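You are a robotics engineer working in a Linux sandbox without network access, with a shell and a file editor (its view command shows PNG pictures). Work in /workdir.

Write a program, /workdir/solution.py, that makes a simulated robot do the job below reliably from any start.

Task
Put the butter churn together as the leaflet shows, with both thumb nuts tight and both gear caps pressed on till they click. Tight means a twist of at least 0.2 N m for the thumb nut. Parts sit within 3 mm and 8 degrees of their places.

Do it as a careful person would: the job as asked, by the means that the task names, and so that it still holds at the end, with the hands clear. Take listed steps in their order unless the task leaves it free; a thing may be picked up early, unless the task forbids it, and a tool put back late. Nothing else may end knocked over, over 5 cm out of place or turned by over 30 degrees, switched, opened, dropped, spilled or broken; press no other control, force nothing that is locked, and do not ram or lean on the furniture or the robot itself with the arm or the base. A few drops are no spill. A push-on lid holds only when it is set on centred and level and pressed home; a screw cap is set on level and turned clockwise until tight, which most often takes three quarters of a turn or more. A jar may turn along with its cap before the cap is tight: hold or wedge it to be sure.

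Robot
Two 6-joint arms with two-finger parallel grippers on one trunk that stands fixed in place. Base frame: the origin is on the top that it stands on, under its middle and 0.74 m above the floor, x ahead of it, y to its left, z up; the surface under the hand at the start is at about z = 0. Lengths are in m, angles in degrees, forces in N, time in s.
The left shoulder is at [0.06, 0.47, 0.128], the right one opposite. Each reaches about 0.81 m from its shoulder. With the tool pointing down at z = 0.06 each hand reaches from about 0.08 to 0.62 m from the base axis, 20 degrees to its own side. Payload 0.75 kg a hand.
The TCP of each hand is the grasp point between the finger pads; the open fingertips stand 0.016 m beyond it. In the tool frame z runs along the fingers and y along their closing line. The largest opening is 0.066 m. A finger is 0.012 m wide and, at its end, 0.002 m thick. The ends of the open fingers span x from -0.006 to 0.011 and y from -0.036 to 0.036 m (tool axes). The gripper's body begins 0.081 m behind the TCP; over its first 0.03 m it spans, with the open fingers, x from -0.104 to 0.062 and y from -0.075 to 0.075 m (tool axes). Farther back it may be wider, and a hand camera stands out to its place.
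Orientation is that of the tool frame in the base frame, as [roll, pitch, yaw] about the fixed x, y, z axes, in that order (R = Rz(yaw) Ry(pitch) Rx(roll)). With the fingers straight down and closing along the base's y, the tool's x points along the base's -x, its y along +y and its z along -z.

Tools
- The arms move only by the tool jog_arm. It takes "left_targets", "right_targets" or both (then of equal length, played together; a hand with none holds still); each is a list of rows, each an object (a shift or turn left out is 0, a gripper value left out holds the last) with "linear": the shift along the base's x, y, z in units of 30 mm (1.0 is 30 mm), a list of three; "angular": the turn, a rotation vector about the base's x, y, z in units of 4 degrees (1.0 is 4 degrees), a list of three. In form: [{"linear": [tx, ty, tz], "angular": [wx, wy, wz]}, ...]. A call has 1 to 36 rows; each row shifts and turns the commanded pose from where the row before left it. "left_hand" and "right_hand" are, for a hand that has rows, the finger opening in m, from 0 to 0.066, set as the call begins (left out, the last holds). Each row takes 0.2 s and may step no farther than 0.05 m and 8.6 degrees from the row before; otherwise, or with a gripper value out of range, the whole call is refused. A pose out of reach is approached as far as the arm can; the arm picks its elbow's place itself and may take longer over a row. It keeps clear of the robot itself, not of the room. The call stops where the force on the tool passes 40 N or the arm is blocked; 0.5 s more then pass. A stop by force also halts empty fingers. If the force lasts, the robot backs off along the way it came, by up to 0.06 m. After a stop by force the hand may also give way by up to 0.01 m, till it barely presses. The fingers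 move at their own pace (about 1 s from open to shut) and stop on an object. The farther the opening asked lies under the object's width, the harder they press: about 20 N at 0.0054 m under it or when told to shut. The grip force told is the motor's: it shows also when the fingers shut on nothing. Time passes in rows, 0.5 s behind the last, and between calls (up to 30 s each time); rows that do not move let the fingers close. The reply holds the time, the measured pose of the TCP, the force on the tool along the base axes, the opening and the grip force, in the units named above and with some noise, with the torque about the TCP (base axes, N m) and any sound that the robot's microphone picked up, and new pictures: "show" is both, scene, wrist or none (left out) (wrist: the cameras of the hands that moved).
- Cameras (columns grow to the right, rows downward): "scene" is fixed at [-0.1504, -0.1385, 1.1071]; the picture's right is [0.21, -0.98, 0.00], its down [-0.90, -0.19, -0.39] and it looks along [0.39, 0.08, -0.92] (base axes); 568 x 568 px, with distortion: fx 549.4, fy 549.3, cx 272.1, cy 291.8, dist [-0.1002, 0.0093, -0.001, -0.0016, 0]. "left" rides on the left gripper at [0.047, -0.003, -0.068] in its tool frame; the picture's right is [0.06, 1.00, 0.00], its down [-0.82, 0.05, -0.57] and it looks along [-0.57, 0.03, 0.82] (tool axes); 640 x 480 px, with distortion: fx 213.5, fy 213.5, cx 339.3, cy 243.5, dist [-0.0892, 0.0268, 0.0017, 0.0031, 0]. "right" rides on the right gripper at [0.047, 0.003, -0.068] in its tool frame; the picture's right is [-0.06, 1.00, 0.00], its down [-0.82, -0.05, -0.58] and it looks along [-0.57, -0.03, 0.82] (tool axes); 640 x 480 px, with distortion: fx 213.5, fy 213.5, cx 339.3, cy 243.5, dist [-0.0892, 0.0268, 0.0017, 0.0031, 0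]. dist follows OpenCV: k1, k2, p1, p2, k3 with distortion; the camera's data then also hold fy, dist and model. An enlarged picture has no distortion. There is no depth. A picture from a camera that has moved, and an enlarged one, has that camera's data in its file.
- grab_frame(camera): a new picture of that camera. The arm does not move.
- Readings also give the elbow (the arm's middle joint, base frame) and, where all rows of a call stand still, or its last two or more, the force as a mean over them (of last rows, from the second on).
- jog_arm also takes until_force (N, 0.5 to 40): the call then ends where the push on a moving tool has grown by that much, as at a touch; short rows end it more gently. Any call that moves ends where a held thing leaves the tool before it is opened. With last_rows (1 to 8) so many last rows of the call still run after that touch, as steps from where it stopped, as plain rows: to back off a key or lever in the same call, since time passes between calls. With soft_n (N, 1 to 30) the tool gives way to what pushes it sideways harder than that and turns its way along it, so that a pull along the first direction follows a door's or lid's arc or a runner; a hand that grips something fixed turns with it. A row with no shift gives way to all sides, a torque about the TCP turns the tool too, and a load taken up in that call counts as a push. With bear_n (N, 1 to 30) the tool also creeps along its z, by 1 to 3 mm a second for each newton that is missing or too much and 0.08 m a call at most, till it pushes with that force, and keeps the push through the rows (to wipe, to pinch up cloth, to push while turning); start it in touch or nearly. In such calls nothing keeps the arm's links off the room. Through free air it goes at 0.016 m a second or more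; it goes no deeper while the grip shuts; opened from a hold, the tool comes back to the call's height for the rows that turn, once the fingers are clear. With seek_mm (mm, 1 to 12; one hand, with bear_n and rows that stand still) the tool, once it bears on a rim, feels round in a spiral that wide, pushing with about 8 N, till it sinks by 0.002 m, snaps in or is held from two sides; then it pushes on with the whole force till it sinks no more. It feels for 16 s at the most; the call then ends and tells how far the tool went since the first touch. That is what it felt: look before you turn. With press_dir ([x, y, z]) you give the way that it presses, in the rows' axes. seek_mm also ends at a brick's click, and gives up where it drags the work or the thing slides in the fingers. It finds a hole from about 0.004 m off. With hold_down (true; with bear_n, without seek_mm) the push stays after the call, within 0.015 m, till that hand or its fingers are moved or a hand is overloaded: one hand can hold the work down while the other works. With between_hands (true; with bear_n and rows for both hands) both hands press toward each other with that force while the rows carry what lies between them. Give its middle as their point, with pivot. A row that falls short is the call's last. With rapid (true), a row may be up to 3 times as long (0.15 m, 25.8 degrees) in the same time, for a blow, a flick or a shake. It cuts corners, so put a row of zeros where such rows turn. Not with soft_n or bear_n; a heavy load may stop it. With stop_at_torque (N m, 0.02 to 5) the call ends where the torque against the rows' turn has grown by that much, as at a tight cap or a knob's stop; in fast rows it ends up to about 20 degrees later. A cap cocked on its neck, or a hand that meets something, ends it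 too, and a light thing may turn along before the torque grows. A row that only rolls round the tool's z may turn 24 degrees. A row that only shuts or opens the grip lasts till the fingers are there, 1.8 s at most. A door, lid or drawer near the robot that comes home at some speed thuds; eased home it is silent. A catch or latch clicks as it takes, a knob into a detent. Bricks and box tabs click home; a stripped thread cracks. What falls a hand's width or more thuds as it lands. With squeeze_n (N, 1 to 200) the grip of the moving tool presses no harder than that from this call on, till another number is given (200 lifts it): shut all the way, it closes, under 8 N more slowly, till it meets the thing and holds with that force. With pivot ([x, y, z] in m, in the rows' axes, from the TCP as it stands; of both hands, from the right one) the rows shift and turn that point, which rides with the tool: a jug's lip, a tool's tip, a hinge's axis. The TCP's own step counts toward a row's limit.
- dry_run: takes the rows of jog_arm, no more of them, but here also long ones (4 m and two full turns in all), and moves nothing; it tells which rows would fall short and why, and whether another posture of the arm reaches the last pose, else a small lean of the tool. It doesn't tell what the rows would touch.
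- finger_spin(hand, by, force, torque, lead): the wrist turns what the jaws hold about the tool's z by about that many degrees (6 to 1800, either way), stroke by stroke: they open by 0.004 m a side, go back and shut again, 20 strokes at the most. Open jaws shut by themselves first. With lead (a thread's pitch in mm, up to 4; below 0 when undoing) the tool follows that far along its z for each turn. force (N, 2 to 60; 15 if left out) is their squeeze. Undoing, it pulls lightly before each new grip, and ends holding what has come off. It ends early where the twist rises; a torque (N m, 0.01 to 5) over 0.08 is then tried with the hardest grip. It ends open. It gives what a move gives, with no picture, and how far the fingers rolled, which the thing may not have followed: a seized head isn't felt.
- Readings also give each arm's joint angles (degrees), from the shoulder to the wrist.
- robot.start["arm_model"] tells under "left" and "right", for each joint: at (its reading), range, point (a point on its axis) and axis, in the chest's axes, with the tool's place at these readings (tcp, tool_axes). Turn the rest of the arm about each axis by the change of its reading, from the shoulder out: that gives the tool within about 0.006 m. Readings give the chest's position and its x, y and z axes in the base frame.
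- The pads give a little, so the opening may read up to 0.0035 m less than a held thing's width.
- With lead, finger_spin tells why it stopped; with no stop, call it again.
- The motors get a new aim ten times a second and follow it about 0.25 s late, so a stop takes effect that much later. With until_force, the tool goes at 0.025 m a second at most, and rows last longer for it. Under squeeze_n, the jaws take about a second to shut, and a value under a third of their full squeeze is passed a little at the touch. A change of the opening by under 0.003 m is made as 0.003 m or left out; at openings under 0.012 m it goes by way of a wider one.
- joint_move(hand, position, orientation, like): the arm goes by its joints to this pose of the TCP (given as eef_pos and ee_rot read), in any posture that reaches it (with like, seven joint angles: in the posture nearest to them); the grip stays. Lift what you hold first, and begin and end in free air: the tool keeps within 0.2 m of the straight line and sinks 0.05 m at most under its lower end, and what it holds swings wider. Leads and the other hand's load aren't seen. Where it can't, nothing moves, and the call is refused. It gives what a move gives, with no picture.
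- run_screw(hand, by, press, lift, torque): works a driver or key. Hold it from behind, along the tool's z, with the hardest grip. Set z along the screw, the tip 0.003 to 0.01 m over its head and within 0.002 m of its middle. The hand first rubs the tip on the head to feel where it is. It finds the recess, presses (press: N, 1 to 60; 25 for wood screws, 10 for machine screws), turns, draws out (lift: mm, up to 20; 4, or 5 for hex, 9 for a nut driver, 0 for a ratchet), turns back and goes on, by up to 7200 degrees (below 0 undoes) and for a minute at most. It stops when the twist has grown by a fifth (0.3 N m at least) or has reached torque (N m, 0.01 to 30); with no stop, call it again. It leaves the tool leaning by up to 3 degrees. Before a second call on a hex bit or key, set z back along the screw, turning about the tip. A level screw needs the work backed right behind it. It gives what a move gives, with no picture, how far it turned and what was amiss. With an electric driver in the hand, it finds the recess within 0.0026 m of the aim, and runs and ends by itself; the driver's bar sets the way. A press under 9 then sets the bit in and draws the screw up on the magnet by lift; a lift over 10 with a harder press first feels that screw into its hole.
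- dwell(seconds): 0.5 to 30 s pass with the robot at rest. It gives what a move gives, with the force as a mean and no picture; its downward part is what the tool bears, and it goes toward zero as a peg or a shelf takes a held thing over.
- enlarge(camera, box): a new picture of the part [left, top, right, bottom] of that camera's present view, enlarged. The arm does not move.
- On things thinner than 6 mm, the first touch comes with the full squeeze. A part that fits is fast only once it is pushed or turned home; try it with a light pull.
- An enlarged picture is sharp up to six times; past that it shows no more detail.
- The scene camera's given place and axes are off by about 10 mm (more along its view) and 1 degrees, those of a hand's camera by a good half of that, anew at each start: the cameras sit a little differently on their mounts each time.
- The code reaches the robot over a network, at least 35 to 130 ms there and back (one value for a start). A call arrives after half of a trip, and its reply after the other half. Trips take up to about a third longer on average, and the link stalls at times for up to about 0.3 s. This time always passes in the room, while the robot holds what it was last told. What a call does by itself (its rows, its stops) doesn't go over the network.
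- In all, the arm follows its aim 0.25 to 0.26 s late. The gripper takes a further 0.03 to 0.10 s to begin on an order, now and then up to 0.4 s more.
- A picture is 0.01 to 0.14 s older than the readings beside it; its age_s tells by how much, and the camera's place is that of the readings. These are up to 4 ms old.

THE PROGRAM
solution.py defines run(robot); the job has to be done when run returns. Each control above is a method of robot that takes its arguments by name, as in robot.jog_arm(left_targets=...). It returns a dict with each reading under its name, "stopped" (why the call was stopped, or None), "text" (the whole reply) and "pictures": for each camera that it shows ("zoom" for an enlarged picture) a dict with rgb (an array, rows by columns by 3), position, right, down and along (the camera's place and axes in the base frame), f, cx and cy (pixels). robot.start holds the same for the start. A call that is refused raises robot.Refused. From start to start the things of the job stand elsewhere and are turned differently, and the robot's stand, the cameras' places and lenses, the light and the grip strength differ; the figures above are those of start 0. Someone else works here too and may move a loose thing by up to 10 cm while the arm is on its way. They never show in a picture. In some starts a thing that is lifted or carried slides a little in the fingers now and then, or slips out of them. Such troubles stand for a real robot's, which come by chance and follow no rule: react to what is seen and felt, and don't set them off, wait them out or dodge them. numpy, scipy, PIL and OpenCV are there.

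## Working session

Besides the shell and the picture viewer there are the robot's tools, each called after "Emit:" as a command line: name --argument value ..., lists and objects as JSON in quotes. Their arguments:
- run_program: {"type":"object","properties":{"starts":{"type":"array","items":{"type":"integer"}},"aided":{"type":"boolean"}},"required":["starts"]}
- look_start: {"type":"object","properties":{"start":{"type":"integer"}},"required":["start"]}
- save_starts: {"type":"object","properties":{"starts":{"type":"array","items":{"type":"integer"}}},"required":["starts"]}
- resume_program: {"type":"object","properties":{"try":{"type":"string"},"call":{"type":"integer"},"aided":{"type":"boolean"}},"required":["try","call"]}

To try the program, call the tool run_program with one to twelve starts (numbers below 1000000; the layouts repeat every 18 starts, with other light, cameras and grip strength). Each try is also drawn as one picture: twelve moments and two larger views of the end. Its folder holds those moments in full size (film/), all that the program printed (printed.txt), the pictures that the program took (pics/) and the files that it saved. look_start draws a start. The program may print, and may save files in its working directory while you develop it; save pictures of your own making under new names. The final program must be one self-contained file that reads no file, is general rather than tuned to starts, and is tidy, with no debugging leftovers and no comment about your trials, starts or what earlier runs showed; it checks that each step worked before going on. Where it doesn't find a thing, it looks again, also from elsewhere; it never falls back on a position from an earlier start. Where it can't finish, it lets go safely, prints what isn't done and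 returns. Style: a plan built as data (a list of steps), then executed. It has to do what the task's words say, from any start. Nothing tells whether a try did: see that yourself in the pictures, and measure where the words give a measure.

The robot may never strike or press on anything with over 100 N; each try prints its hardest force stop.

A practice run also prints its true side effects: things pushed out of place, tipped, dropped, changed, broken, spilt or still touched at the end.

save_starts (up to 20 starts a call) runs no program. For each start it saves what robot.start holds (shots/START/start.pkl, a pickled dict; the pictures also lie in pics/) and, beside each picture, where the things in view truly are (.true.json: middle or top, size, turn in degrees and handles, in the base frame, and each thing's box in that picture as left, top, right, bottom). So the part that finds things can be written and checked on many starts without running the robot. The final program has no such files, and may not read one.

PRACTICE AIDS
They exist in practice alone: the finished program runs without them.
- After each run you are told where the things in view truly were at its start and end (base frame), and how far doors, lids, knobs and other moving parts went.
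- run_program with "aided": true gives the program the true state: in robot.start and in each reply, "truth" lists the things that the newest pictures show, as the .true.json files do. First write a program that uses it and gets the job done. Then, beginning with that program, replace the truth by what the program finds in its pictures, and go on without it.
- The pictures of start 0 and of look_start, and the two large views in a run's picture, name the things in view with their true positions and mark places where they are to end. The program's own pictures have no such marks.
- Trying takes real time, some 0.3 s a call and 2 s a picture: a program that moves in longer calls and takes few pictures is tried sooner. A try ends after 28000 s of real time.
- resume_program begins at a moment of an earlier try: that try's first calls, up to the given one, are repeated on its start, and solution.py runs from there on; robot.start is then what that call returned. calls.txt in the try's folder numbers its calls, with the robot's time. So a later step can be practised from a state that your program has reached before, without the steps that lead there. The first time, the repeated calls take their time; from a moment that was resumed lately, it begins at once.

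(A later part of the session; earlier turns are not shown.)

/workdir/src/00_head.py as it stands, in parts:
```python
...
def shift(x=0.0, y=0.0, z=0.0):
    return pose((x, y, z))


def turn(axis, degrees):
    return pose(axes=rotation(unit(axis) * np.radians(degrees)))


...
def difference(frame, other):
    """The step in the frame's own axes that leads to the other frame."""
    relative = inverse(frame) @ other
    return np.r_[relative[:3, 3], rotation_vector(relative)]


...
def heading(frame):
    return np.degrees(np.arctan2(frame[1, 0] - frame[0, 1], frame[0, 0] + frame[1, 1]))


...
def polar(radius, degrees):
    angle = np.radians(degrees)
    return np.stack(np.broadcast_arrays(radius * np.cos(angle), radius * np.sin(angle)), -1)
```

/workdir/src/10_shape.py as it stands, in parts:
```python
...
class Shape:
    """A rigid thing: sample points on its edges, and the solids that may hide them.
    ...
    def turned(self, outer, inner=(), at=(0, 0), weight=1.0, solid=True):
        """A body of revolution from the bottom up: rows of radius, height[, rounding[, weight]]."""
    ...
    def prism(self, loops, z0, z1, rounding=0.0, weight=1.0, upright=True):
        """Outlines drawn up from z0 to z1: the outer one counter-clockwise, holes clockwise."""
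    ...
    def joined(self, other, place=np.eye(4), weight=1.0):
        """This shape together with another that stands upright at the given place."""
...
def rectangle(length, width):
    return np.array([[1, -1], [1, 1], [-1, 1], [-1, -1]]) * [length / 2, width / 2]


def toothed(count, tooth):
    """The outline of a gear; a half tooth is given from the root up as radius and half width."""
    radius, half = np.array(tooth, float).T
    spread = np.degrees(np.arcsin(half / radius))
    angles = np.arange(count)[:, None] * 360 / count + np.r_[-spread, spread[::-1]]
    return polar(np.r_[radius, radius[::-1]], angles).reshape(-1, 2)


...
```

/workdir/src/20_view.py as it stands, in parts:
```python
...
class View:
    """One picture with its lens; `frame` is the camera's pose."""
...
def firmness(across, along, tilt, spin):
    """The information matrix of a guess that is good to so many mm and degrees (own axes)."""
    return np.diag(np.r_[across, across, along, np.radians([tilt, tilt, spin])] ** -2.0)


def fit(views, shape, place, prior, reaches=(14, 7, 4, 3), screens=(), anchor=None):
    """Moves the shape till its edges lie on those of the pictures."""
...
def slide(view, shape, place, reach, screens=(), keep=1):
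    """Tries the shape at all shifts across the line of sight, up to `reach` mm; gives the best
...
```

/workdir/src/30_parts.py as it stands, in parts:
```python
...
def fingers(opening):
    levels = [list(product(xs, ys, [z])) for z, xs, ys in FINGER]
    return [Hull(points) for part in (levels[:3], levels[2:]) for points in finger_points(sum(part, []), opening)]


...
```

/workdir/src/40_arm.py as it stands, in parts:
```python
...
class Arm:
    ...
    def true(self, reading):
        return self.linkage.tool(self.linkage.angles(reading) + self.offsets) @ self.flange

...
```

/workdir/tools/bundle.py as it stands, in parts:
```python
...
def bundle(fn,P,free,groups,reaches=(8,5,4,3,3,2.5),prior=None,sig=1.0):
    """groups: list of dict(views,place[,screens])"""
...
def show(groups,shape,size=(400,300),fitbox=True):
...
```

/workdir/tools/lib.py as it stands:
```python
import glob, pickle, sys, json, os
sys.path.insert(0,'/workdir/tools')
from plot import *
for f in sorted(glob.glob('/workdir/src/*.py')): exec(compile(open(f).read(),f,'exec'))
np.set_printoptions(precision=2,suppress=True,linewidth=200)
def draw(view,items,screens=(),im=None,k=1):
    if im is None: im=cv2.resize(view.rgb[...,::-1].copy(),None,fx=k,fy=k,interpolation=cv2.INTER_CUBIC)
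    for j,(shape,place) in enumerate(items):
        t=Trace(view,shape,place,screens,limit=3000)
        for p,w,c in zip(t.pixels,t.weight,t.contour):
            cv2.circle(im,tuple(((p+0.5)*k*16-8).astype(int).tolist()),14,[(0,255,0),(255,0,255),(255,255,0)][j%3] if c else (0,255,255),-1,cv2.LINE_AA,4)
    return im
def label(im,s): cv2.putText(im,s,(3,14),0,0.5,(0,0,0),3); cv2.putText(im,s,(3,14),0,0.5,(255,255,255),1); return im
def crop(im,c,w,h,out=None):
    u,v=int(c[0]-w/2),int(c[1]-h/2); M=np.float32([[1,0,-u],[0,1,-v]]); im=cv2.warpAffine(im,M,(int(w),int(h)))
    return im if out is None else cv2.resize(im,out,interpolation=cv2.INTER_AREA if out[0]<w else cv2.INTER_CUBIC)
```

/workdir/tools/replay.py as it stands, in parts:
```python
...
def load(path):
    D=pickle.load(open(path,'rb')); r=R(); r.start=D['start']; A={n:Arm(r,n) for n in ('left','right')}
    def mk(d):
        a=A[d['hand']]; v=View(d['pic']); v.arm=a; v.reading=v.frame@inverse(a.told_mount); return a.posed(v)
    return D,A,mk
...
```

View /tmp/m.png

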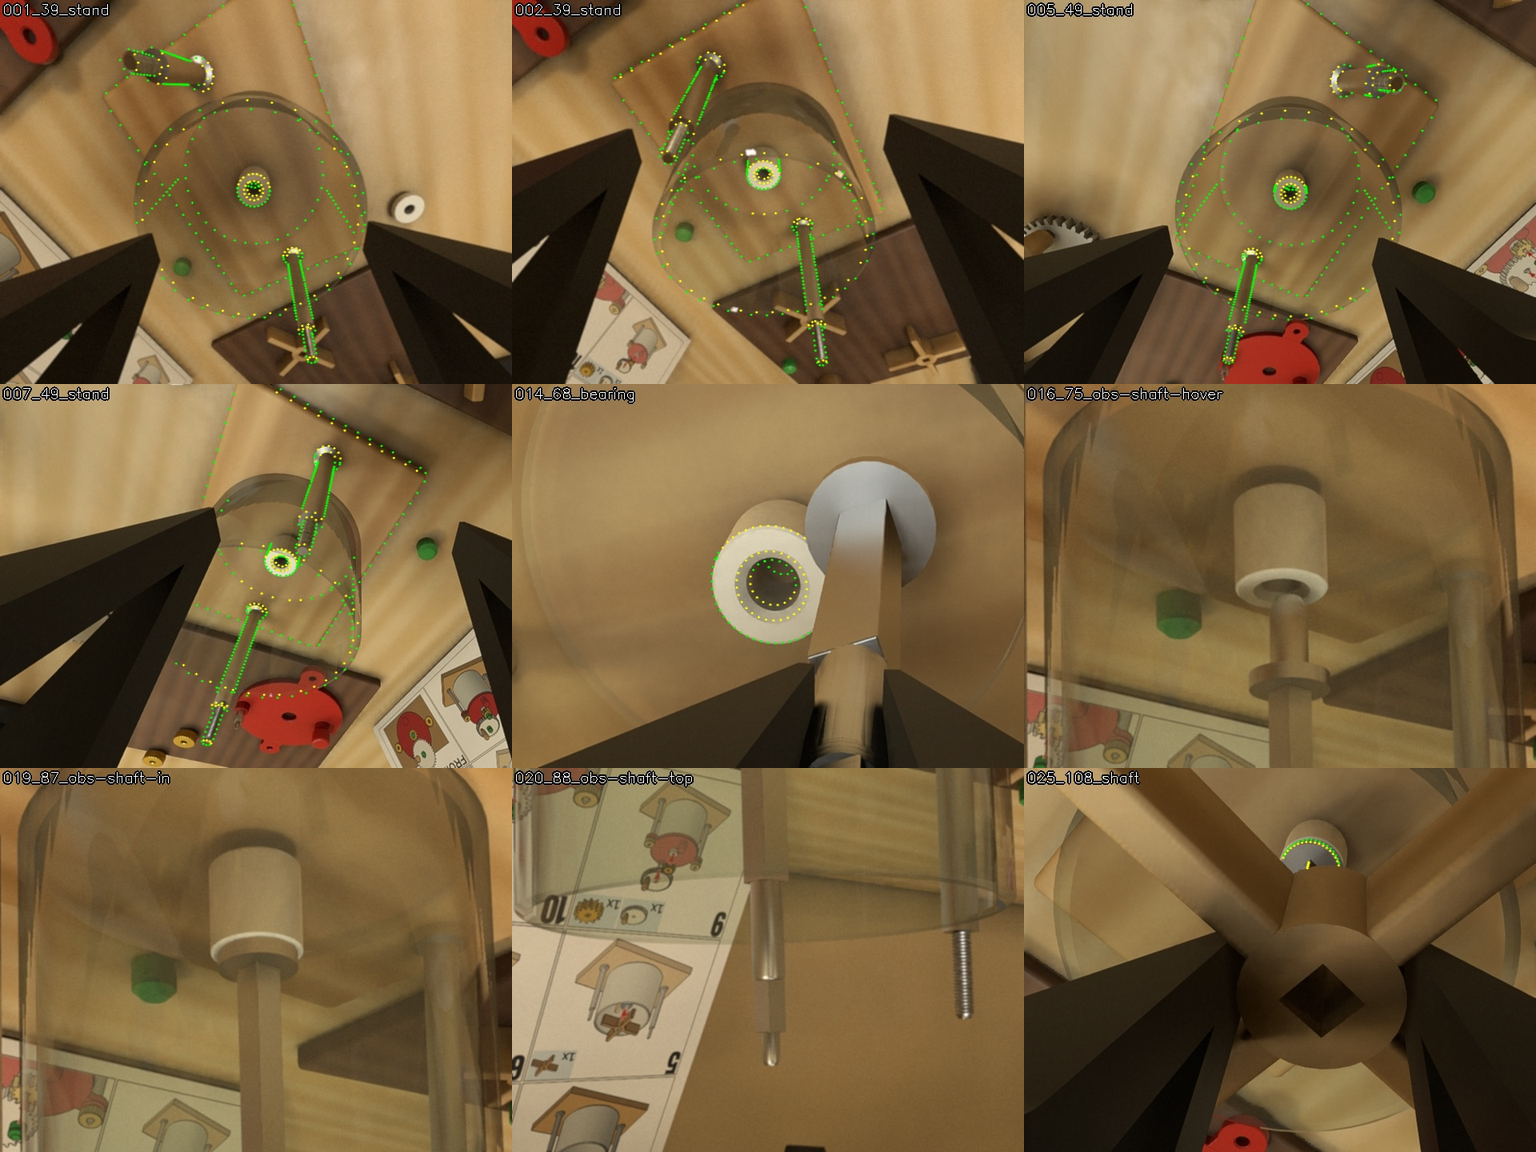

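View /workdir/start0/pics/000_scene.png

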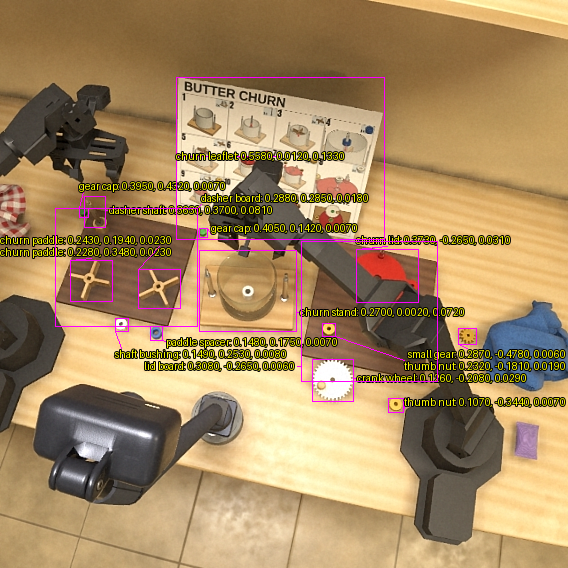

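```bash
cd /workdir; cat tools/models0.py; ls runs/010_*/dbg/*.jpg | sed 's/.*runs.//' | tr '\n' ' '; python3 - <<'E'
import json
for s in (12,):
    T=json.load(open(f'shots/{s}/pics/000_scene.true.json'))
    for t in (T if isinstance(T,list) else T['things']): print({k:v for k,v in t.items() if k!='box'})
E
```

```text
def spacer(r=11.8,b=6.2,h=14,c=1.1,o=0.5): return Shape(1.5).turned([(r-o,0,0,0),(r,o),(r,h-o),(r-o,h,0,.3)],[(b,0),(b,h-c),(b+c,h)])
def bushing(r=12.5,s=7.7,m=8,b=4.4,h=16,c=0.8,o=0.5): return Shape(1.5).turned([(s,0,.5),(s,m,0,0),(r,m),(r,h-o),(r-o,h,0,.3)],[(b,0),(b,h-c),(b+c,h)])
def cap(r=8.4,m=9,k=11,t=4.7,h=14): return Shape(1.0).turned([(r,0,.5),(r,k),(t,h)])
def nut(r=13.1,z0=2,h=14,b=3.2,c=1.2,o=0.6): return Shape(1.5).turned([(r-o,z0,0,0),(r,z0+o),(r,h-o),(r-o,h,0,.3)],[(b,z0),(b,h-c),(b+c,h)])
def gear(r0=11.9,r1=15,r2=17.2,w0=1.9,w1=1.7,w2=0.7,h=12,s=6.6): return Shape(1.5).prism([toothed(12,[(r0,w0),(r1,w1),(r2,w2)]),rectangle(s,s)[::-1]],0,h,upright=False)
def wheel(r0=36.9,r1=40,r2=42.2,w0=2.1,w1=1.7,w2=0.7,h=12,b=5.2,e=25,k=8,t=46,f=4): return Shape(2.5).prism([toothed(32,[(r0,w0),(r1,w1),(r2,w2)]),polar(b,-np.arange(24)*15)],0,h,upright=False).turned([(k,h+1,f),(k,t,f)],at=(e,0))
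def paddle(r=11,s=8.8,w=6,l=46,h=22,f=1,a=0,ha=22):
    sh=Shape(2.5).prism([polar(r,np.arange(24)*15),rectangle(s,s)[::-1]],0,h)
    for q in range(4): sh=sh.joined(Shape(2.5).prism([rectangle(l-8,w)+[(l+8)/2,0]],a,ha,f),turn(Z,90*q))
    return sh
def lid(r=63,h=6,e=80,er=11.5,eb=3.4,ec=1,b=8,bc=0.8,ky=-38,kr=10,kt=30,kf=3,ay=55,br=8,bt=14,ar=4.8,at=28,pr=2.3,pt=38,nw=16):
    sh=Shape(3).turned([(r,0),(r,h)],[(b,0),(b,h-bc),(b+bc,h)])
    for s in (1,-1):
        sh=sh.joined(Shape(2).turned([(er,0),(er,h)],[(eb,0),(eb,h-ec),(eb+ec,h)],at=(s*e,0)).prism([rectangle(14,nw)+[s*(e-14),0]],0,h))
    sh=sh.joined(Shape(2).turned([(kr-1,h),(kr-1,h+8,0,0),(kr,h+8,0,0),(kr,kt,kf)],at=(0,ky)))
    return sh.joined(Shape(1).turned([(br,h),(br,bt),(ar,bt),(ar,at,1),(pr,at),(pr,pt,1)],at=(0,ay)))
def stand(l=200,w=140,h=12,f=2.5,jr=58,jt=120,ji=55,br=11,b0=16,bt=38,bb=4.4,bc=2,e=80,fr=10,ft=15,pr=6,pt=120,sr=2.8,st=144):
    sh=Shape(5).prism([rectangle(l,w)],0,h,f)
    sh.turned([(jr,h),(jr,jt)],[(ji,h+4),(ji,jt)],solid=False)
    sh=sh.joined(Shape(2).turned([(br,b0),(br,bt,.5)],[(bb,b0),(bb,bt-bc),(bb+bc,bt)]))
    for s in (1,-1): sh=sh.joined(Shape(2.5).turned([(fr,h),(fr,ft),(pr,ft),(pr,pt),(sr,pt),(sr,st,1)],at=(s*e,0)))
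    return sh
def shaft(cr=10.5,c0=20,c1=23,s=8,z1=85,r=4,z2=107,s2=6,z3=120,pr=2.3,h=130,hr=14):
    sh=Shape(1.5).turned([(hr,-4),(hr,c0,2)]).turned([(cr,c0),(cr,c1)]).prism([rectangle(s,s)],c1,z1).turned([(r,z1),(r,z2,.5)]).prism([rectangle(s2,s2)],z2,z3).turned([(pr,z3),(pr,h,1)])
    return sh
def wheel(r0=37.15,r1=40,r2=42.4,w0=1.9,w1=1.6,w2=0.7,h=12,b=5.35,e=24,ph=0,k=8.5,k0=8.2,t=46,f=3,m=20,n=5.5): return Shape(2.5).prism([toothed(32,[(r0,w0),(r1,w1),(r2,w2)]),polar(b,-np.arange(24)*15)],0,h,upright=False).turned([(n,h),(n,m-3,0,0),(k0,m,2),(k,t,f)],at=(e,ph))
def lid(r=63.3,h=7,e=78,er=13.3,eb=3.6,ec=1,b=8.4,bc=0.8,ky=-40.5,kr=11,kt=30,kf=3,ay=55.4,br=8,bt=16,ar=5,at=29,pr=2.2,pt=38,nw=22.6):
    sh=Shape(3).turned([(r,0),(r,h,.7)],[(b,0),(b,h-bc),(b+bc,h)])
    for s in (1,-1):
        sh=sh.joined(Shape(2).turned([(er,0),(er,h,.5)],[(eb,0),(eb,h-ec),(eb+ec,h)],at=(s*e,0)).prism([rectangle(14,nw)+[s*(e-14),0]],0,h-.3))
    sh=sh.joined(Shape(2).turned([(kr-1,h),(kr-1,h+8,0,0),(kr,h+8,0,0),(kr,kt,kf)],at=(0,ky)))
    return sh.joined(Shape(1).turned([(br,h),(br,bt),(ar,bt),(ar,at,1),(pr,at),(pr,pt,1)],at=(0,ay)))
010_start12/dbg/001_32_see-spacer.jpg 010_start12/dbg/002_38_shut-spacer.jpg 010_start12/dbg/003_40_lifted-spacer.jpg 010_start12/dbg/004_46_see-bushing.jpg 010_start12/dbg/005_51_shut-bushing.jpg 010_start12/dbg/006_53_lifted-bushing.jpg 010_start12/dbg/007_60_see-paddle.jpg 010_start12/dbg/008_68_shut-paddle.jpg 010_start12/dbg/009_70_lifted-paddle.jpg 010_start12/dbg/010_76_see-gear-cap.jpg 010_start12/dbg/011_81_shut-gear-cap.jpg 010_start12/dbg/012_83_lifted-gear-cap.jpg 010_start12/dbg/013_92_see-shaft.jpg 010_start12/dbg/014_98_shut-shaft.jpg 010_start12/dbg/015_100_lifted-shaft.jpg 010_start12/dbg/016_102_see-thumb-nut.jpg 010_start12/dbg/017_113_shut-thumb-nut.jpg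 010_start12/dbg/018_115_lifted-thumb-nut.jpg 010_start12/dbg/019_121_see-small-gear.jpg 010_start12/dbg/020_128_shut-small-gear.jpg 010_start12/dbg/021_130_lifted-small-gear.jpg 010_start12/dbg/022_136_see-crank-wheel.jpg 010_start12/dbg/023_143_shut-crank-wheel.jpg 010_start12/dbg/024_145_lifted-crank-wheel.jpg 010_start12/dbg/025_154_see-lid.jpg 010_start12/dbg/026_159_shut-lid.jpg 010_start12/dbg/027_161_lifted-lid.jpg 010_start5/dbg/001_32_see-spacer.jpg 010_start5/dbg/002_37_shut-spacer.jpg 010_start5/dbg/003_39_lifted-spacer.jpg 010_start5/dbg/004_48_see-bushing.jpg 010_start5/dbg/005_52_shut-bushing.jpg 010_start5/dbg/006_54_lifted-bushing.jpg 010_start5/dbg/007_63_see-paddle.jpg 010_start5/dbg/008_70_shut-paddle.jpg 010_start5/dbg/009_72_lifted-paddle.jpg 010_start5/dbg/010_78_see-gear-cap.jpg 010_start5/dbg/011_83_shut-gear-cap.jpg 010_start5/dbg/012_85_lifted-gear-cap.jpg 010_start5/dbg/013_94_see-shaft.jpg 010_start5/dbg/014_103_shut-shaft.jpg 010_start5/dbg/015_105_lifted-shaft.jpg 010_start5/dbg/016_107_see-thumb-nut.jpg 010_start5/dbg/017_117_shut-thumb-nut.jpg 010_start5/dbg/018_119_lifted-thumb-nut.jpg 010_start5/dbg/019_128_see-small-gear.jpg 010_start5/dbg/020_135_shut-small-gear.jpg 010_start5/dbg/021_137_lifted-small-gear.jpg 010_start5/dbg/022_143_see-crank-wheel.jpg 010_start5/dbg/023_152_shut-crank-wheel.jpg 010_start5/dbg/024_154_lifted-crank-wheel.jpg 010_start5/dbg/025_162_see-lid.jpg 010_start5/dbg/026_168_shut-lid.jpg 010_start5/dbg/027_170_lifted-lid.jpg {'name': 'churn stand', 'centre': [0.268, 0.01, 0.072], 'size': [0.2, 0.14, 0.144], 'yaw': -90.0, 'tilt': 0, 'foot_top_z': [0.0, 0.144]}
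{'name': 'dasher shaft', 'centre': [0.347, 0.372, 0.081], 'size': [0.021, 0.021, 0.13], 'yaw': -84.0, 'tilt': 0, 'foot_top_z': [0.016, 0.146]}
{'name': 'churn paddle', 'centre': [0.215, 0.338, 0.023], 'size': [0.092, 0.092, 0.022], 'yaw': -84.0, 'tilt': 0, 'foot_top_z': [0.012, 0.034]}
{'name': 'churn paddle', 'centre': [0.308, 0.204, 0.023], 'size': [0.092, 0.092, 0.022], 'yaw': -148.0, 'tilt': 0, 'foot_top_z': [0.012, 0.034]}
{'name': 'paddle spacer', 'centre': [0.113, 0.211, 0.007], 'size': [0.024, 0.023, 0.014], 'yaw': -170.0, 'tilt': 0, 'foot_top_z': [0.0, 0.014]}
{'name': 'churn lid', 'centre': [0.354, -0.211, 0.031], 'size': [0.183, 0.126, 0.038], 'yaw': 92.0, 'tilt': 0, 'foot_top_z': [0.012, 0.05]}
{'name': 'shaft bushing', 'centre': [0.16, 0.095, 0.008], 'size': [0.025, 0.025, 0.016], 'yaw': -112.0, 'tilt': 0, 'foot_top_z': [0.0, 0.016]}
{'name': 'small gear', 'centre': [0.327, -0.472, 0.006], 'size': [0.034, 0.034, 0.012], 'yaw': 38.0, 'tilt': 0, 'foot_top_z': [0.0, 0.012]}
{'name': 'crank wheel', 'centre': [0.11, -0.162, 0.023], 'size': [0.084, 0.084, 0.046], 'yaw': 125.0, 'tilt': 0, 'foot_top_z': [0.0, 0.046]}
{'name': 'gear cap', 'centre': [0.378, 0.303, 0.019], 'size': [0.017, 0.017, 0.014], 'yaw': 143.0, 'tilt': 0, 'foot_top_z': [0.012, 0.026]}
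{'name': 'thumb nut', 'centre': [0.228, -0.384, 0.019], 'size': [0.027, 0.026, 0.014], 'yaw': 91.0, 'tilt': 0, 'foot_top_z': [0.012, 0.026]}
{'name': 'gear cap', 'centre': [0.376, 0.055, 0.007], 'size': [0.017, 0.017, 0.014], 'yaw': -112.0, 'tilt': 0, 'foot_top_z': [0.0, 0.014]}
{'name': 'thumb nut', 'centre': [0.255, -0.315, 0.019], 'size': [0.027, 0.026, 0.014], 'yaw': 108.0, 'tilt': 0, 'foot_top_z': [0.012, 0.026]}
{'name': 'dasher board', 'centre': [0.281, 0.281, 0.018], 'size': [0.26, 0.24, 0.036], 'yaw': -84.0, 'tilt': 0, 'foot_top_z': [0.0, 0.036]}
{'name': 'lid board', 'centre': [0.298, -0.256, 0.006], 'size': [0.26, 0.28, 0.012], 'yaw': -87.0, 'tilt': 0, 'foot_top_z': [0.0, 0.012]}
{'name': 'churn leaflet', 'centre': [0.568, 0.002, 0.133], 'size': [0.42, 0.193, 0.265], 'yaw': -91.0, 'tilt': 0, 'foot_top_z': [0.0, 0.265]}
```

```bash
cd /workdir; cat > /tmp/b1.py <<'E'
exec(open('/workdir/tools/bundle.py').read())
def ld(f):
    d=pickle.load(open(f,'rb')); p=dict(d['pic']); p['rgb']=cv2.imdecode(p['png'],1); p.update(right=X,down=Y,along=Z,position=np.zeros(3))
    v=View(p,d['frame']); v.d=d
    if d['tool'] is not None: v.screens=[(h,d['tool']) for h in fingers(round(d['opening']))]
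    return v
def stand(l=200,w=140,h=16,f=2.5,jr=60,jt=122,ji=57,br=12,b0=22,bt=47,bb=4.6,bc=2.5,e=78,fr=9,ft=19,pr=5.5,pt=122,sr=3,st=144):
    sh=Shape(5).prism([rectangle(l,w)],0,h,f)
    sh.turned([(jr,h),(jr,jt)],[(ji,h+4),(ji,jt)],solid=False)
    sh=sh.joined(Shape(2).turned([(br,b0),(br,bt,.5)],[(bb,b0),(bb,bt-bc),(bb+bc,bt)]))
    for s in (1,-1): sh=sh.joined(Shape(2.5).turned([(fr,h),(fr,ft),(pr,ft),(pr,pt),(sr,pt),(sr,st,1)],at=(s*e,0)))
    return sh
if __name__=='__main__':
    G=[]
    for s in (12,5):
        fs=sorted(glob.glob(f'runs/011_start{s}/dbg/*.pkl'))
        for idx in ([0,1,2,3,15,18,19],[4,5,6,7,13,14]):
            vs=[ld(fs[i]) for i in idx]; p=vs[0].d['places'][0].copy(); p=shift(*p[:2,3])@turn(Z,heading(p)); G.append(dict(views=vs,place=p,anchor=p,prior=firmness(10,1,.7,3)))
    import inspect
    P={k:v.default for k,v in inspect.signature(stand).parameters.items()}
    P=bundle(stand,P,['h','jr','jt','ji','br','b0','bt','bb','bc','e','fr','ft','pr','pt','sr'],G,reaches=(14,10,8,5,4,3,3),sig=2)
    for g in G: print(difference(g['anchor'],g['place'])*[1,1,1,57.3,57.3,57.3])
    ims=show([dict(views=[G[0]['views'][i] for i in (1,3,4,6)],place=G[0]['place']),dict(views=[G[2]['views'][i] for i in (2,6)],place=G[2]['place'])],stand(**P),(640,480),False)
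    cv2.imwrite('/tmp/m.png',np.vstack([np.hstack(ims[:3]),np.hstack(ims[3:])]))
E
python3 /tmp/b1.py; cp /tmp/b1.py tools/b1.py
```

```text
h=17.00(0.11) jr=59.66(0.03) jt=119.22(0.10) ji=56.57(0.04) br=12.00(0.03) b0=22.81(0.13) bt=45.36(0.11) bb=5.43(0.04) bc=2.02(0.06) e=78.22(0.04) fr=9.01(0.06) ft=21.84(0.15) pr=5.41(0.02) pt=118.15(0.12) sr=2.52(0.03) | rms 0.61 scores [0.32 0.42 0.38 0.48]
[-0.02 -0.13  1.95 -0.34  0.19 -0.12]
[ 0.16 -0.12  1.5   0.05 -0.23  0.12]
[ 0.58  0.03  0.1   0.22 -0.1  -0.1 ]
[-0.36 -0.39  0.85 -0.28 -0.04  0.18]
```

View /tmp/m.png

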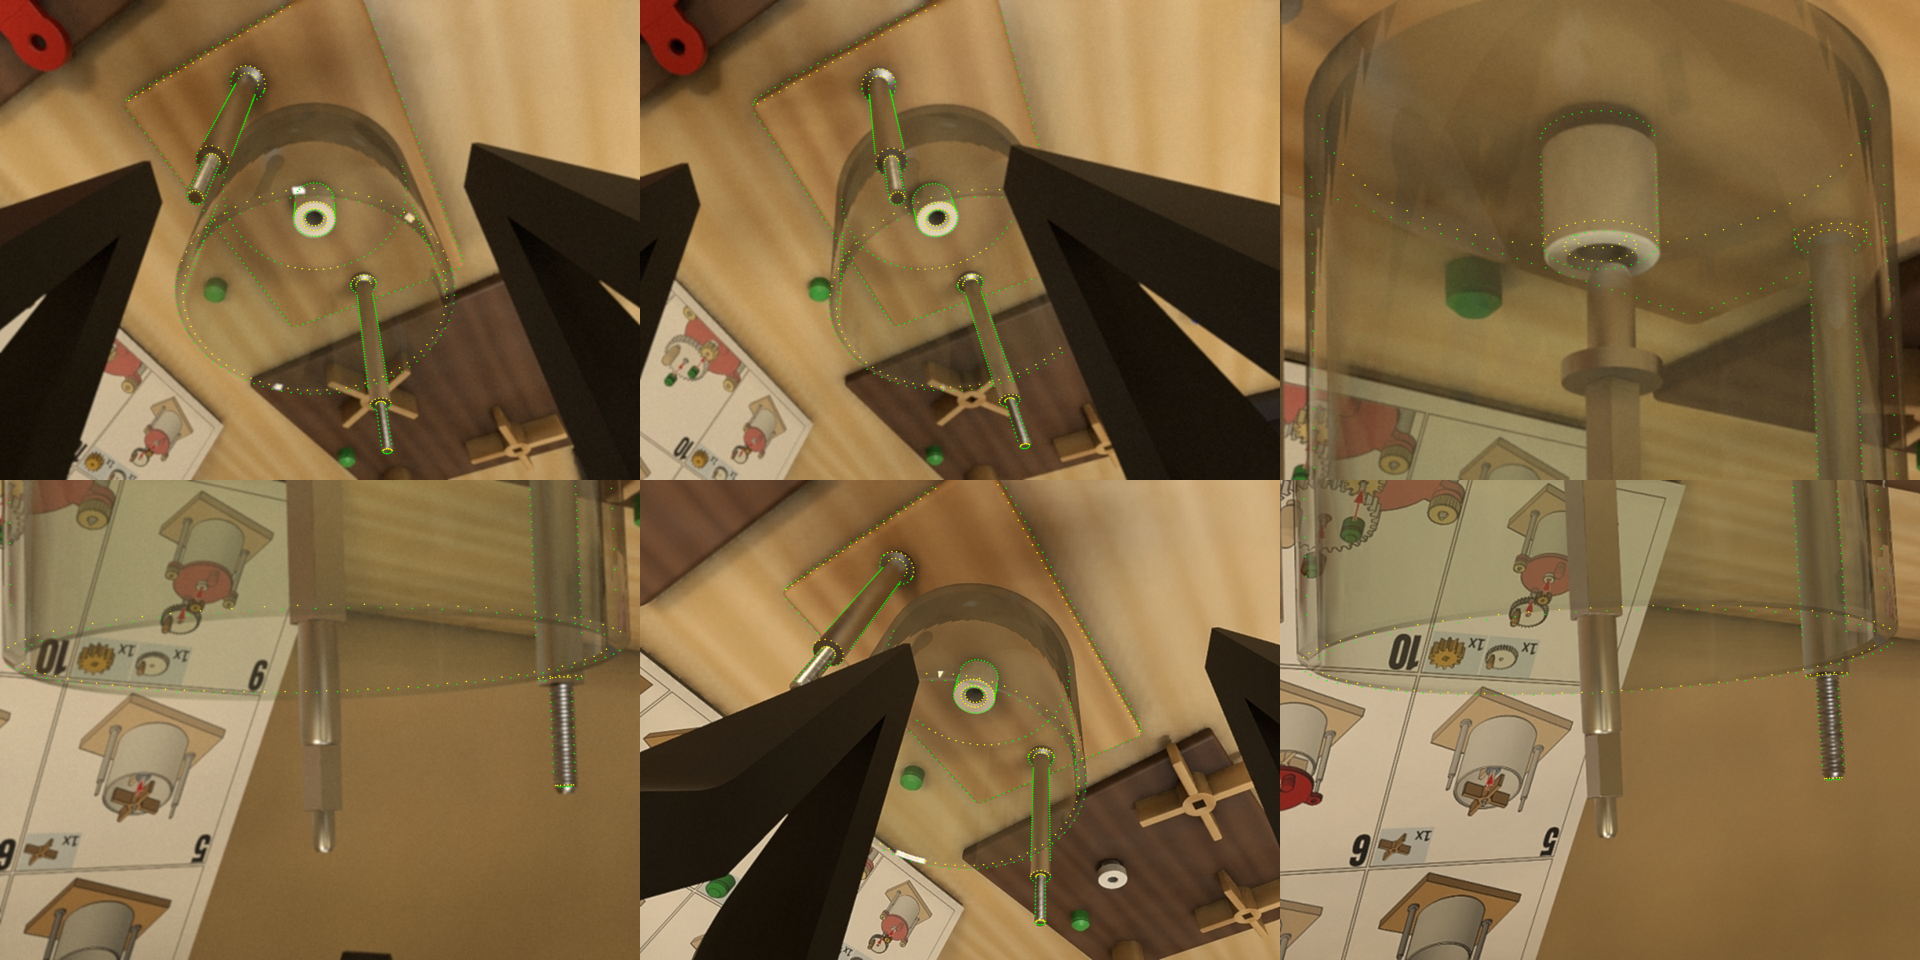

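```bash
cd /workdir; cat > tools/raw.py <<'E'
import sys,pickle,cv2,numpy as np
out=sys.argv[1]; cols=int(sys.argv[2]); sc=float(sys.argv[3])
ims=[]
for f in sys.argv[4:]:
    im=cv2.imdecode(pickle.load(open(f,'rb'))['pic']['png'],1)[...,::-1].copy(); im=cv2.resize(im,(int(640*sc),int(480*sc)),interpolation=cv2.INTER_AREA); cv2.putText(im,f.split('/')[-1][:-4],(3,14),0,0.5,(255,255,255),1); ims.append(im)
while len(ims)%cols: ims.append(ims[0]*0)
cv2.imwrite(out,np.vstack([np.hstack(ims[i:i+cols]) for i in range(0,len(ims),cols)]))
E
python3 tools/raw.py /tmp/m.png 3 0.8 runs/010_start12/dbg/{016,018,024,022,021,006}_*.pkl runs/010_start5/dbg/{018,024,027}_*.pkl
```

```text
(no output)
```

View /tmp/m.png

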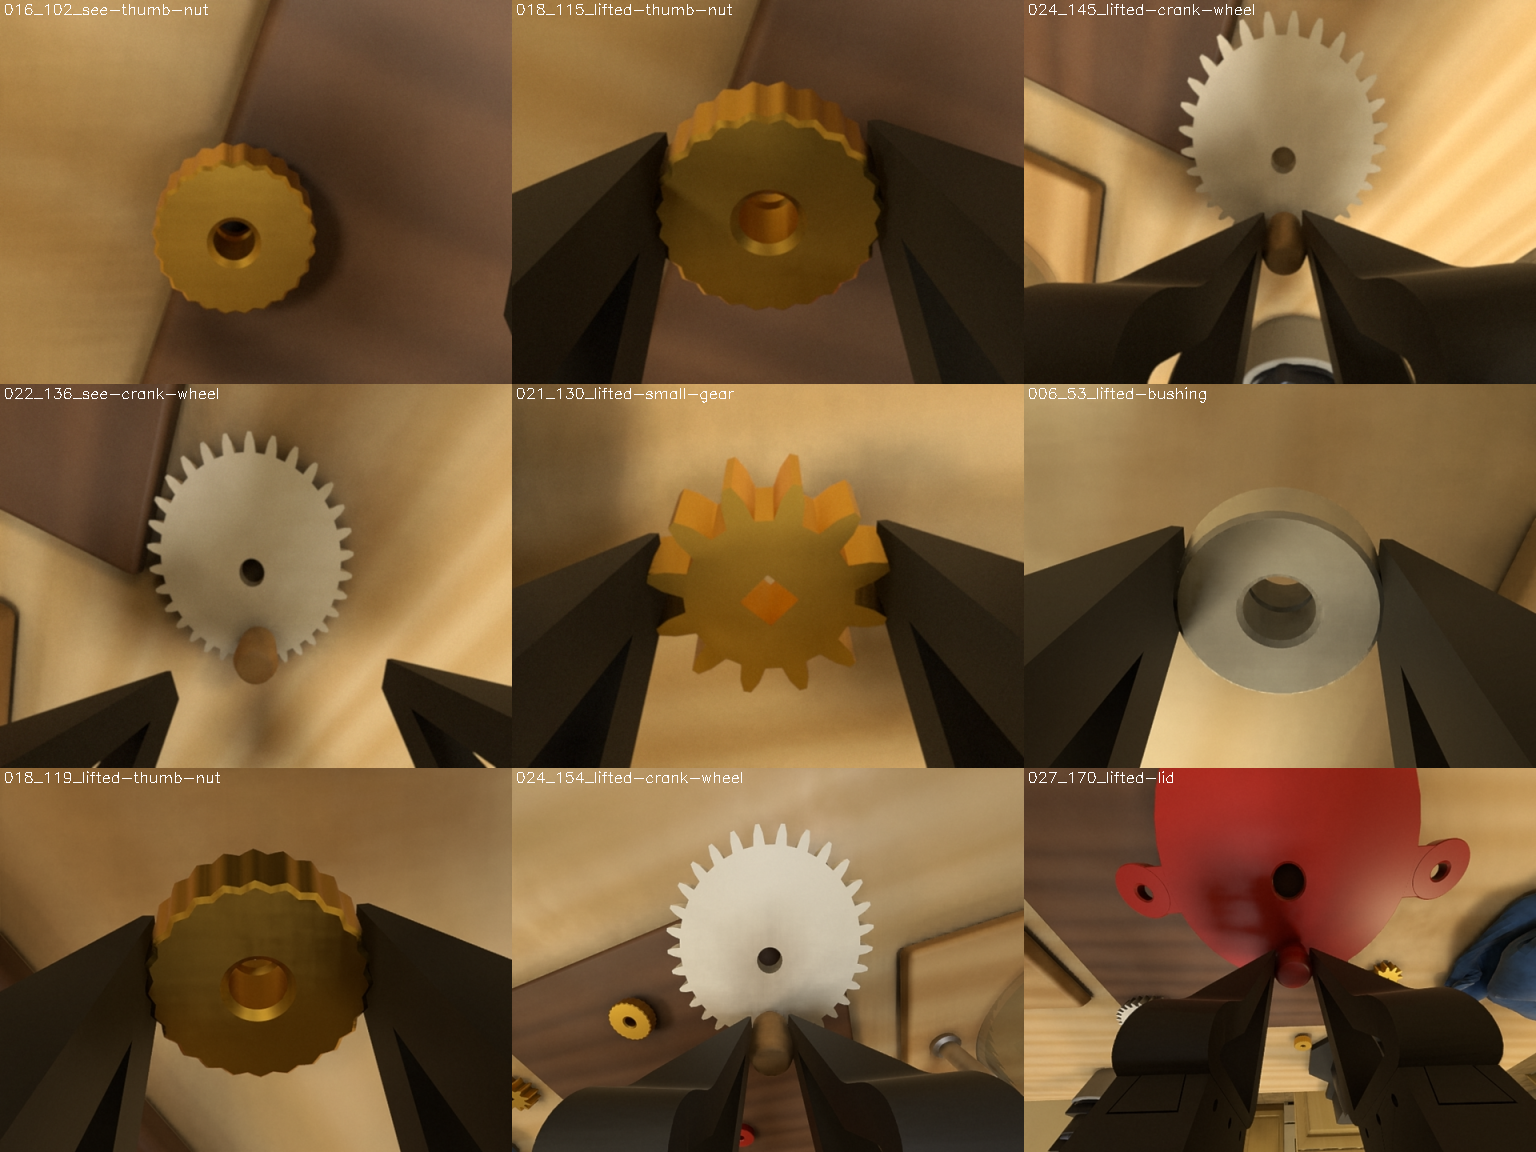

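```bash
cd /workdir; cat > /tmp/b2.py <<'E'
src=open('/workdir/tools/b1.py').read().split("def stand")[0]; exec(src)
import inspect
def D(fn): return {k:v.default for k,v in inspect.signature(fn).parameters.items()}
def wheel(r0=37.15,r1=40,r2=42.4,w0=1.9,w1=1.6,w2=0.7,h=12,b=5.35,e=25,ph=2.4,k=8.5,k0=8.2,t=46,f=3,m=20,n=5.5): return Shape(2.5).prism([toothed(32,[(r0,w0),(r1,w1),(r2,w2)]),polar(b,-np.arange(24)*15)],0,h,upright=False).turned([(n,h),(n,m-3,0,0),(k0,m,2),(k,t,f)],at=(e,ph))
def nut(r0=12.4,r1=13.3,z0=0,h=14,b=3.5,c=1,rt=0.6): 
    return Shape(1.5).prism([polar(np.tile([r1,r0],24),np.arange(48)*7.5),polar(b,-np.arange(24)*15)],z0,h-rt,upright=False).turned([(b+c+.01,h-.01,0,0),(b+c+.01,h,0,0)],[(b,h-c),(b+c,h)],solid=False)
ims=[]
for name,fn,pat,spins,free in (('wheel',wheel,'crank-wheel',np.arange(-9,9.1,1.5),['r0','r1','r2','w0','w1','w2','b','e','ph','k','t','f']),('nut',nut,'thumb-nut',np.arange(0,15,2.5),['r0','r1','b','c','z0','rt'])):
    G=[]
    for f in sorted(glob.glob(f'runs/010_start*/dbg/*{pat}.pkl')):
        v=ld(f); p=v.d['places'][0]; sh=fn()
        best=max((fit([v],sh,p@turn(Z,s),firmness(3,1,3,3),(9,6,4,3)) for s in spins),key=lambda f:f.score)
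        print(f[-30:],'%.2f'%best.score,difference(p,best.place)*[1,1,1,57.3,57.3,57.3]); G.append(dict(views=[v],place=best.place,anchor=best.place,prior=firmness(3,1,2,5)))
    P=bundle(fn,D(fn),free,G,reaches=(12,8,5,4,3,3),sig=1)
    ims+=show(G[:2]+G[3:5],fn(**P),(480,360))
cv2.imwrite('/tmp/m.png',np.vstack([np.hstack(ims[:4]),np.hstack(ims[4:])]))
E
python3 /tmp/b2.py
```

```text
bg/022_136_see-crank-wheel.pkl 0.72 [-0.01 -0.07  0.02 -0.7   0.1  -0.  ]
g/023_143_shut-crank-wheel.pkl 0.73 [ -0.01   0.02  -0.03   0.28   0.07 -11.25]
024_145_lifted-crank-wheel.pkl 0.65 [ -0.02   0.02  -0.05   0.47   0.22 -11.27]
bg/022_143_see-crank-wheel.pkl 0.81 [ 0.03  0.07  0.02  0.62 -0.16  0.01]
g/023_152_shut-crank-wheel.pkl 0.82 [ 0.02 -0.    0.01  0.05 -0.08 -0.01]
024_154_lifted-crank-wheel.pkl 0.79 [ 0.    0.01 -0.01  0.07 -0.01 -0.  ]
r0=37.21(0.14) r1=39.98(0.95) r2=42.34(0.15) w0=1.97(0.59) w1=1.66(0.61) w2=0.65(0.62) b=5.27(0.07) e=27.48(0.18) ph=2.73(0.14) k=9.19(0.18) t=45.41(0.54) f=4.07(0.71) | rms 0.31 scores [0.81 0.76 0.68 0.89 0.87 0.84]
/dbg/016_102_see-thumb-nut.pkl 0.47 [ 0.32 -0.75 -0.21 -3.35 -1.05 11.76]
dbg/017_113_shut-thumb-nut.pkl 0.42 [-0.41  0.02  0.76 -2.2   1.16 -2.29]
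g/018_115_lifted-thumb-nut.pkl 0.38 [-0.38  0.72  1.33 -0.44  1.   11.91]
/dbg/016_107_see-thumb-nut.pkl 0.52 [-0.12  0.1   0.23 -0.08  0.68 11.87]
dbg/017_117_shut-thumb-nut.pkl 0.50 [ 0.24  0.56  1.26 -1.16  0.24  9.77]
g/018_119_lifted-thumb-nut.pkl 0.39 [ 0.29 -0.21  0.44 -2.52 -0.35  9.75]
r0=12.73(0.69) r1=13.61(0.73) b=3.47(0.02) c=1.03(0.03) z0=2.50(0.22) rt=0.95(0.07) | rms 0.65 scores [0.65 0.57 0.53 0.65 0.59 0.57]
```

View /tmp/m.png

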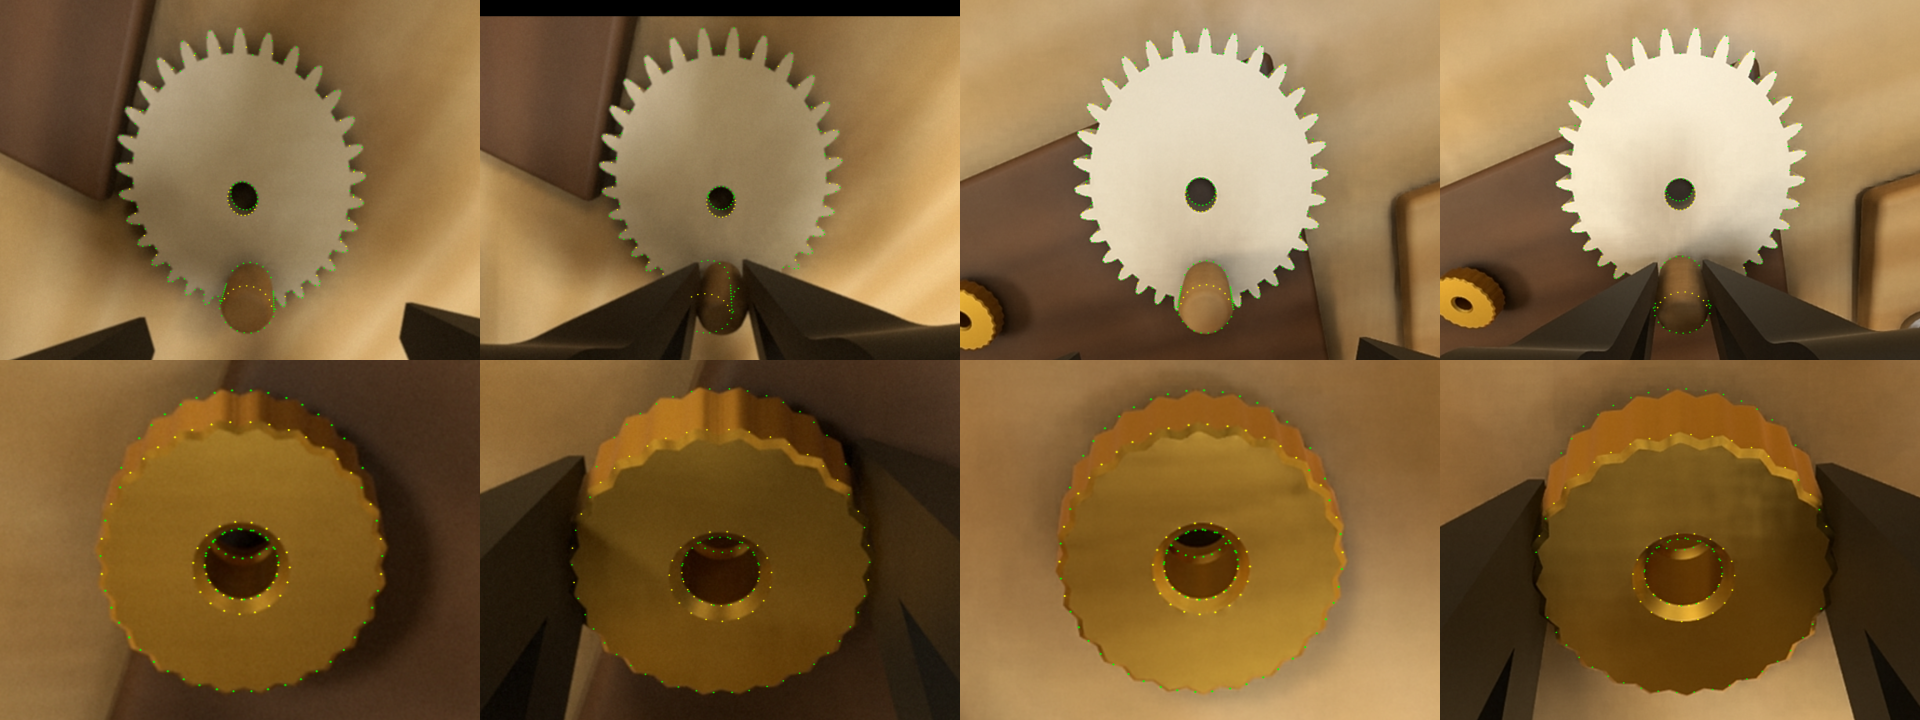

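```bash
cd /workdir; cat > /tmp/b3.py <<'E'
src=open('/workdir/tools/b1.py').read().split("def stand")[0]; exec(src)
import inspect
def D(fn): return {k:v.default for k,v in inspect.signature(fn).parameters.items()}
def shaft(cr=10.5,c0=20,c1=24,s=8,z1=86,r=4,z2=108,s2=5.4,z3=121,pr=2.2,h=130,r0=4):
    return Shape(1.0).turned([(r0,3,0,0),(r0,c0),(cr,c0),(cr,c1)]).prism([rectangle(s,s)],c1,z1).turned([(r,z1),(r,z2,.5)]).prism([rectangle(s2,s2)],z2,z3).turned([(pr,z3),(pr,h,1.5)])
G=[]
for s in (12,5):
    fs=sorted(glob.glob(f'runs/011_start{s}/dbg/*.pkl'))
    p=ld(fs[24]).d['places'][0]; p=shift(*p[:2,3],27)@turn(Z,heading(p)); vs=[ld(fs[i]) for i in (18,19)]
    f=max((fit(vs,shaft(),q,firmness(2,2,1,3),(20,14,9,6,4,3),anchor=p) for q in [p]+[q for _,q in slide(vs[1],shaft(),p,5,keep=3)]),key=lambda f:f.score)
    print(f.score,f.place[:3,3]); G.append(dict(views=vs,place=f.place,anchor=f.place,prior=firmness(1,2,1,3)))
P=bundle(shaft,D(shaft),['cr','c1','s','z1','r','z2','s2','z3','pr','h'],G,reaches=(10,8,5,4,3,3),sig=1)
ims=show(G,shaft(**P),(640,480),False)
cv2.imwrite('/tmp/m.png',np.vstack([np.hstack(ims[:2]),np.hstack(ims[2:])]))
d=pickle.load(open('shots/0/start.pkl','rb')); print(d['arm_model']['left']['range'])
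E
python3 /tmp/b3.py
```

```text
0.45409827232771854 [273.51   9.98  28.92]
0.5523701080010619 [297.95   1.09  24.61]
cr=10.51(0.08) c1=24.14(0.11) s=7.91(0.05) z1=85.30(0.20) r=4.02(0.05) z2=109.10(0.38) s2=5.37(0.10) z3=122.45(0.28) pr=2.16(0.09) h=130.55(0.31) | rms 0.33 scores [0.47 0.66]
[[-175.0, 175.0], [-104.0, 70.0], [0.0, 0.0], [2.0, 178.0], [-175.0, 175.0], [-105.0, 126.0], [-175.0, 175.0]]
```

View /tmp/m.png

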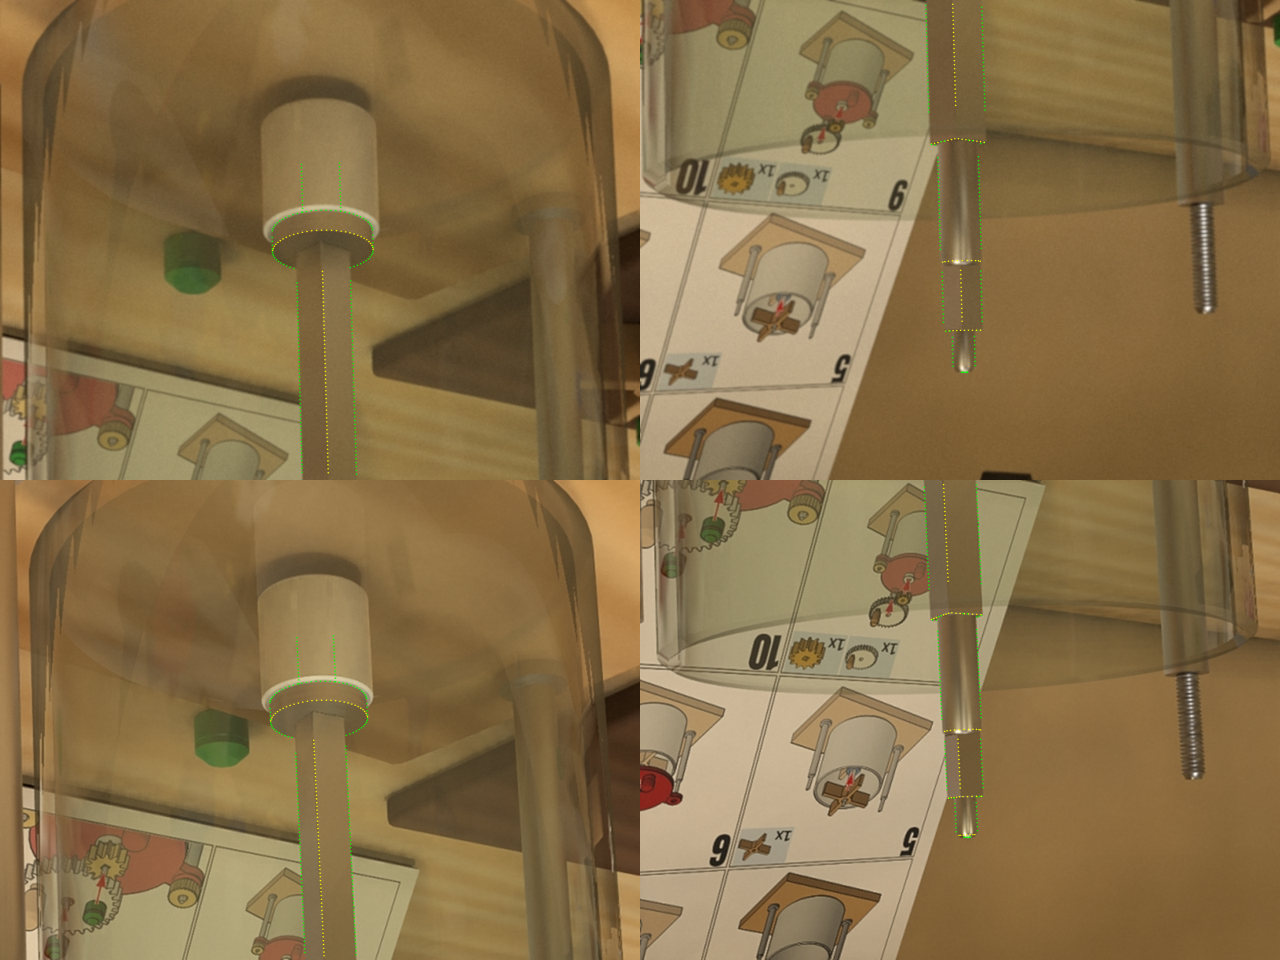

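```bash
cd /workdir; ls pics | head; ls runs; for d in runs/00[1-4]*; do echo $d $(ls $d/pics | wc -l) $(ls $d/pics/*zoom*.png 2>/dev/null| head -12 | xargs -n1 basename 2>/dev/null | tr '\n' ' '); done
```

```text
002_start0
003_start0
004_start0
004_start1
004_start2
005_start0
005_start3
006_start0
007_start2
008_start0
008_start12
008_start8
009_start0
009_start1
009_start10
009_start12
009_start14
009_start2
009_start3
009_start4
009_start7
010_start12
010_start5
011_start12
011_start5
runs/002_start0 30 002_zoom.png 003_zoom.png 004_zoom.png 005_zoom.png 006_zoom.png 007_zoom.png 008_zoom.png 009_zoom.png 010_zoom.png
runs/003_start0 26 003_zoom.png 004_zoom.png
runs/004_start0 6
runs/004_start1 6
runs/004_start2 6
```

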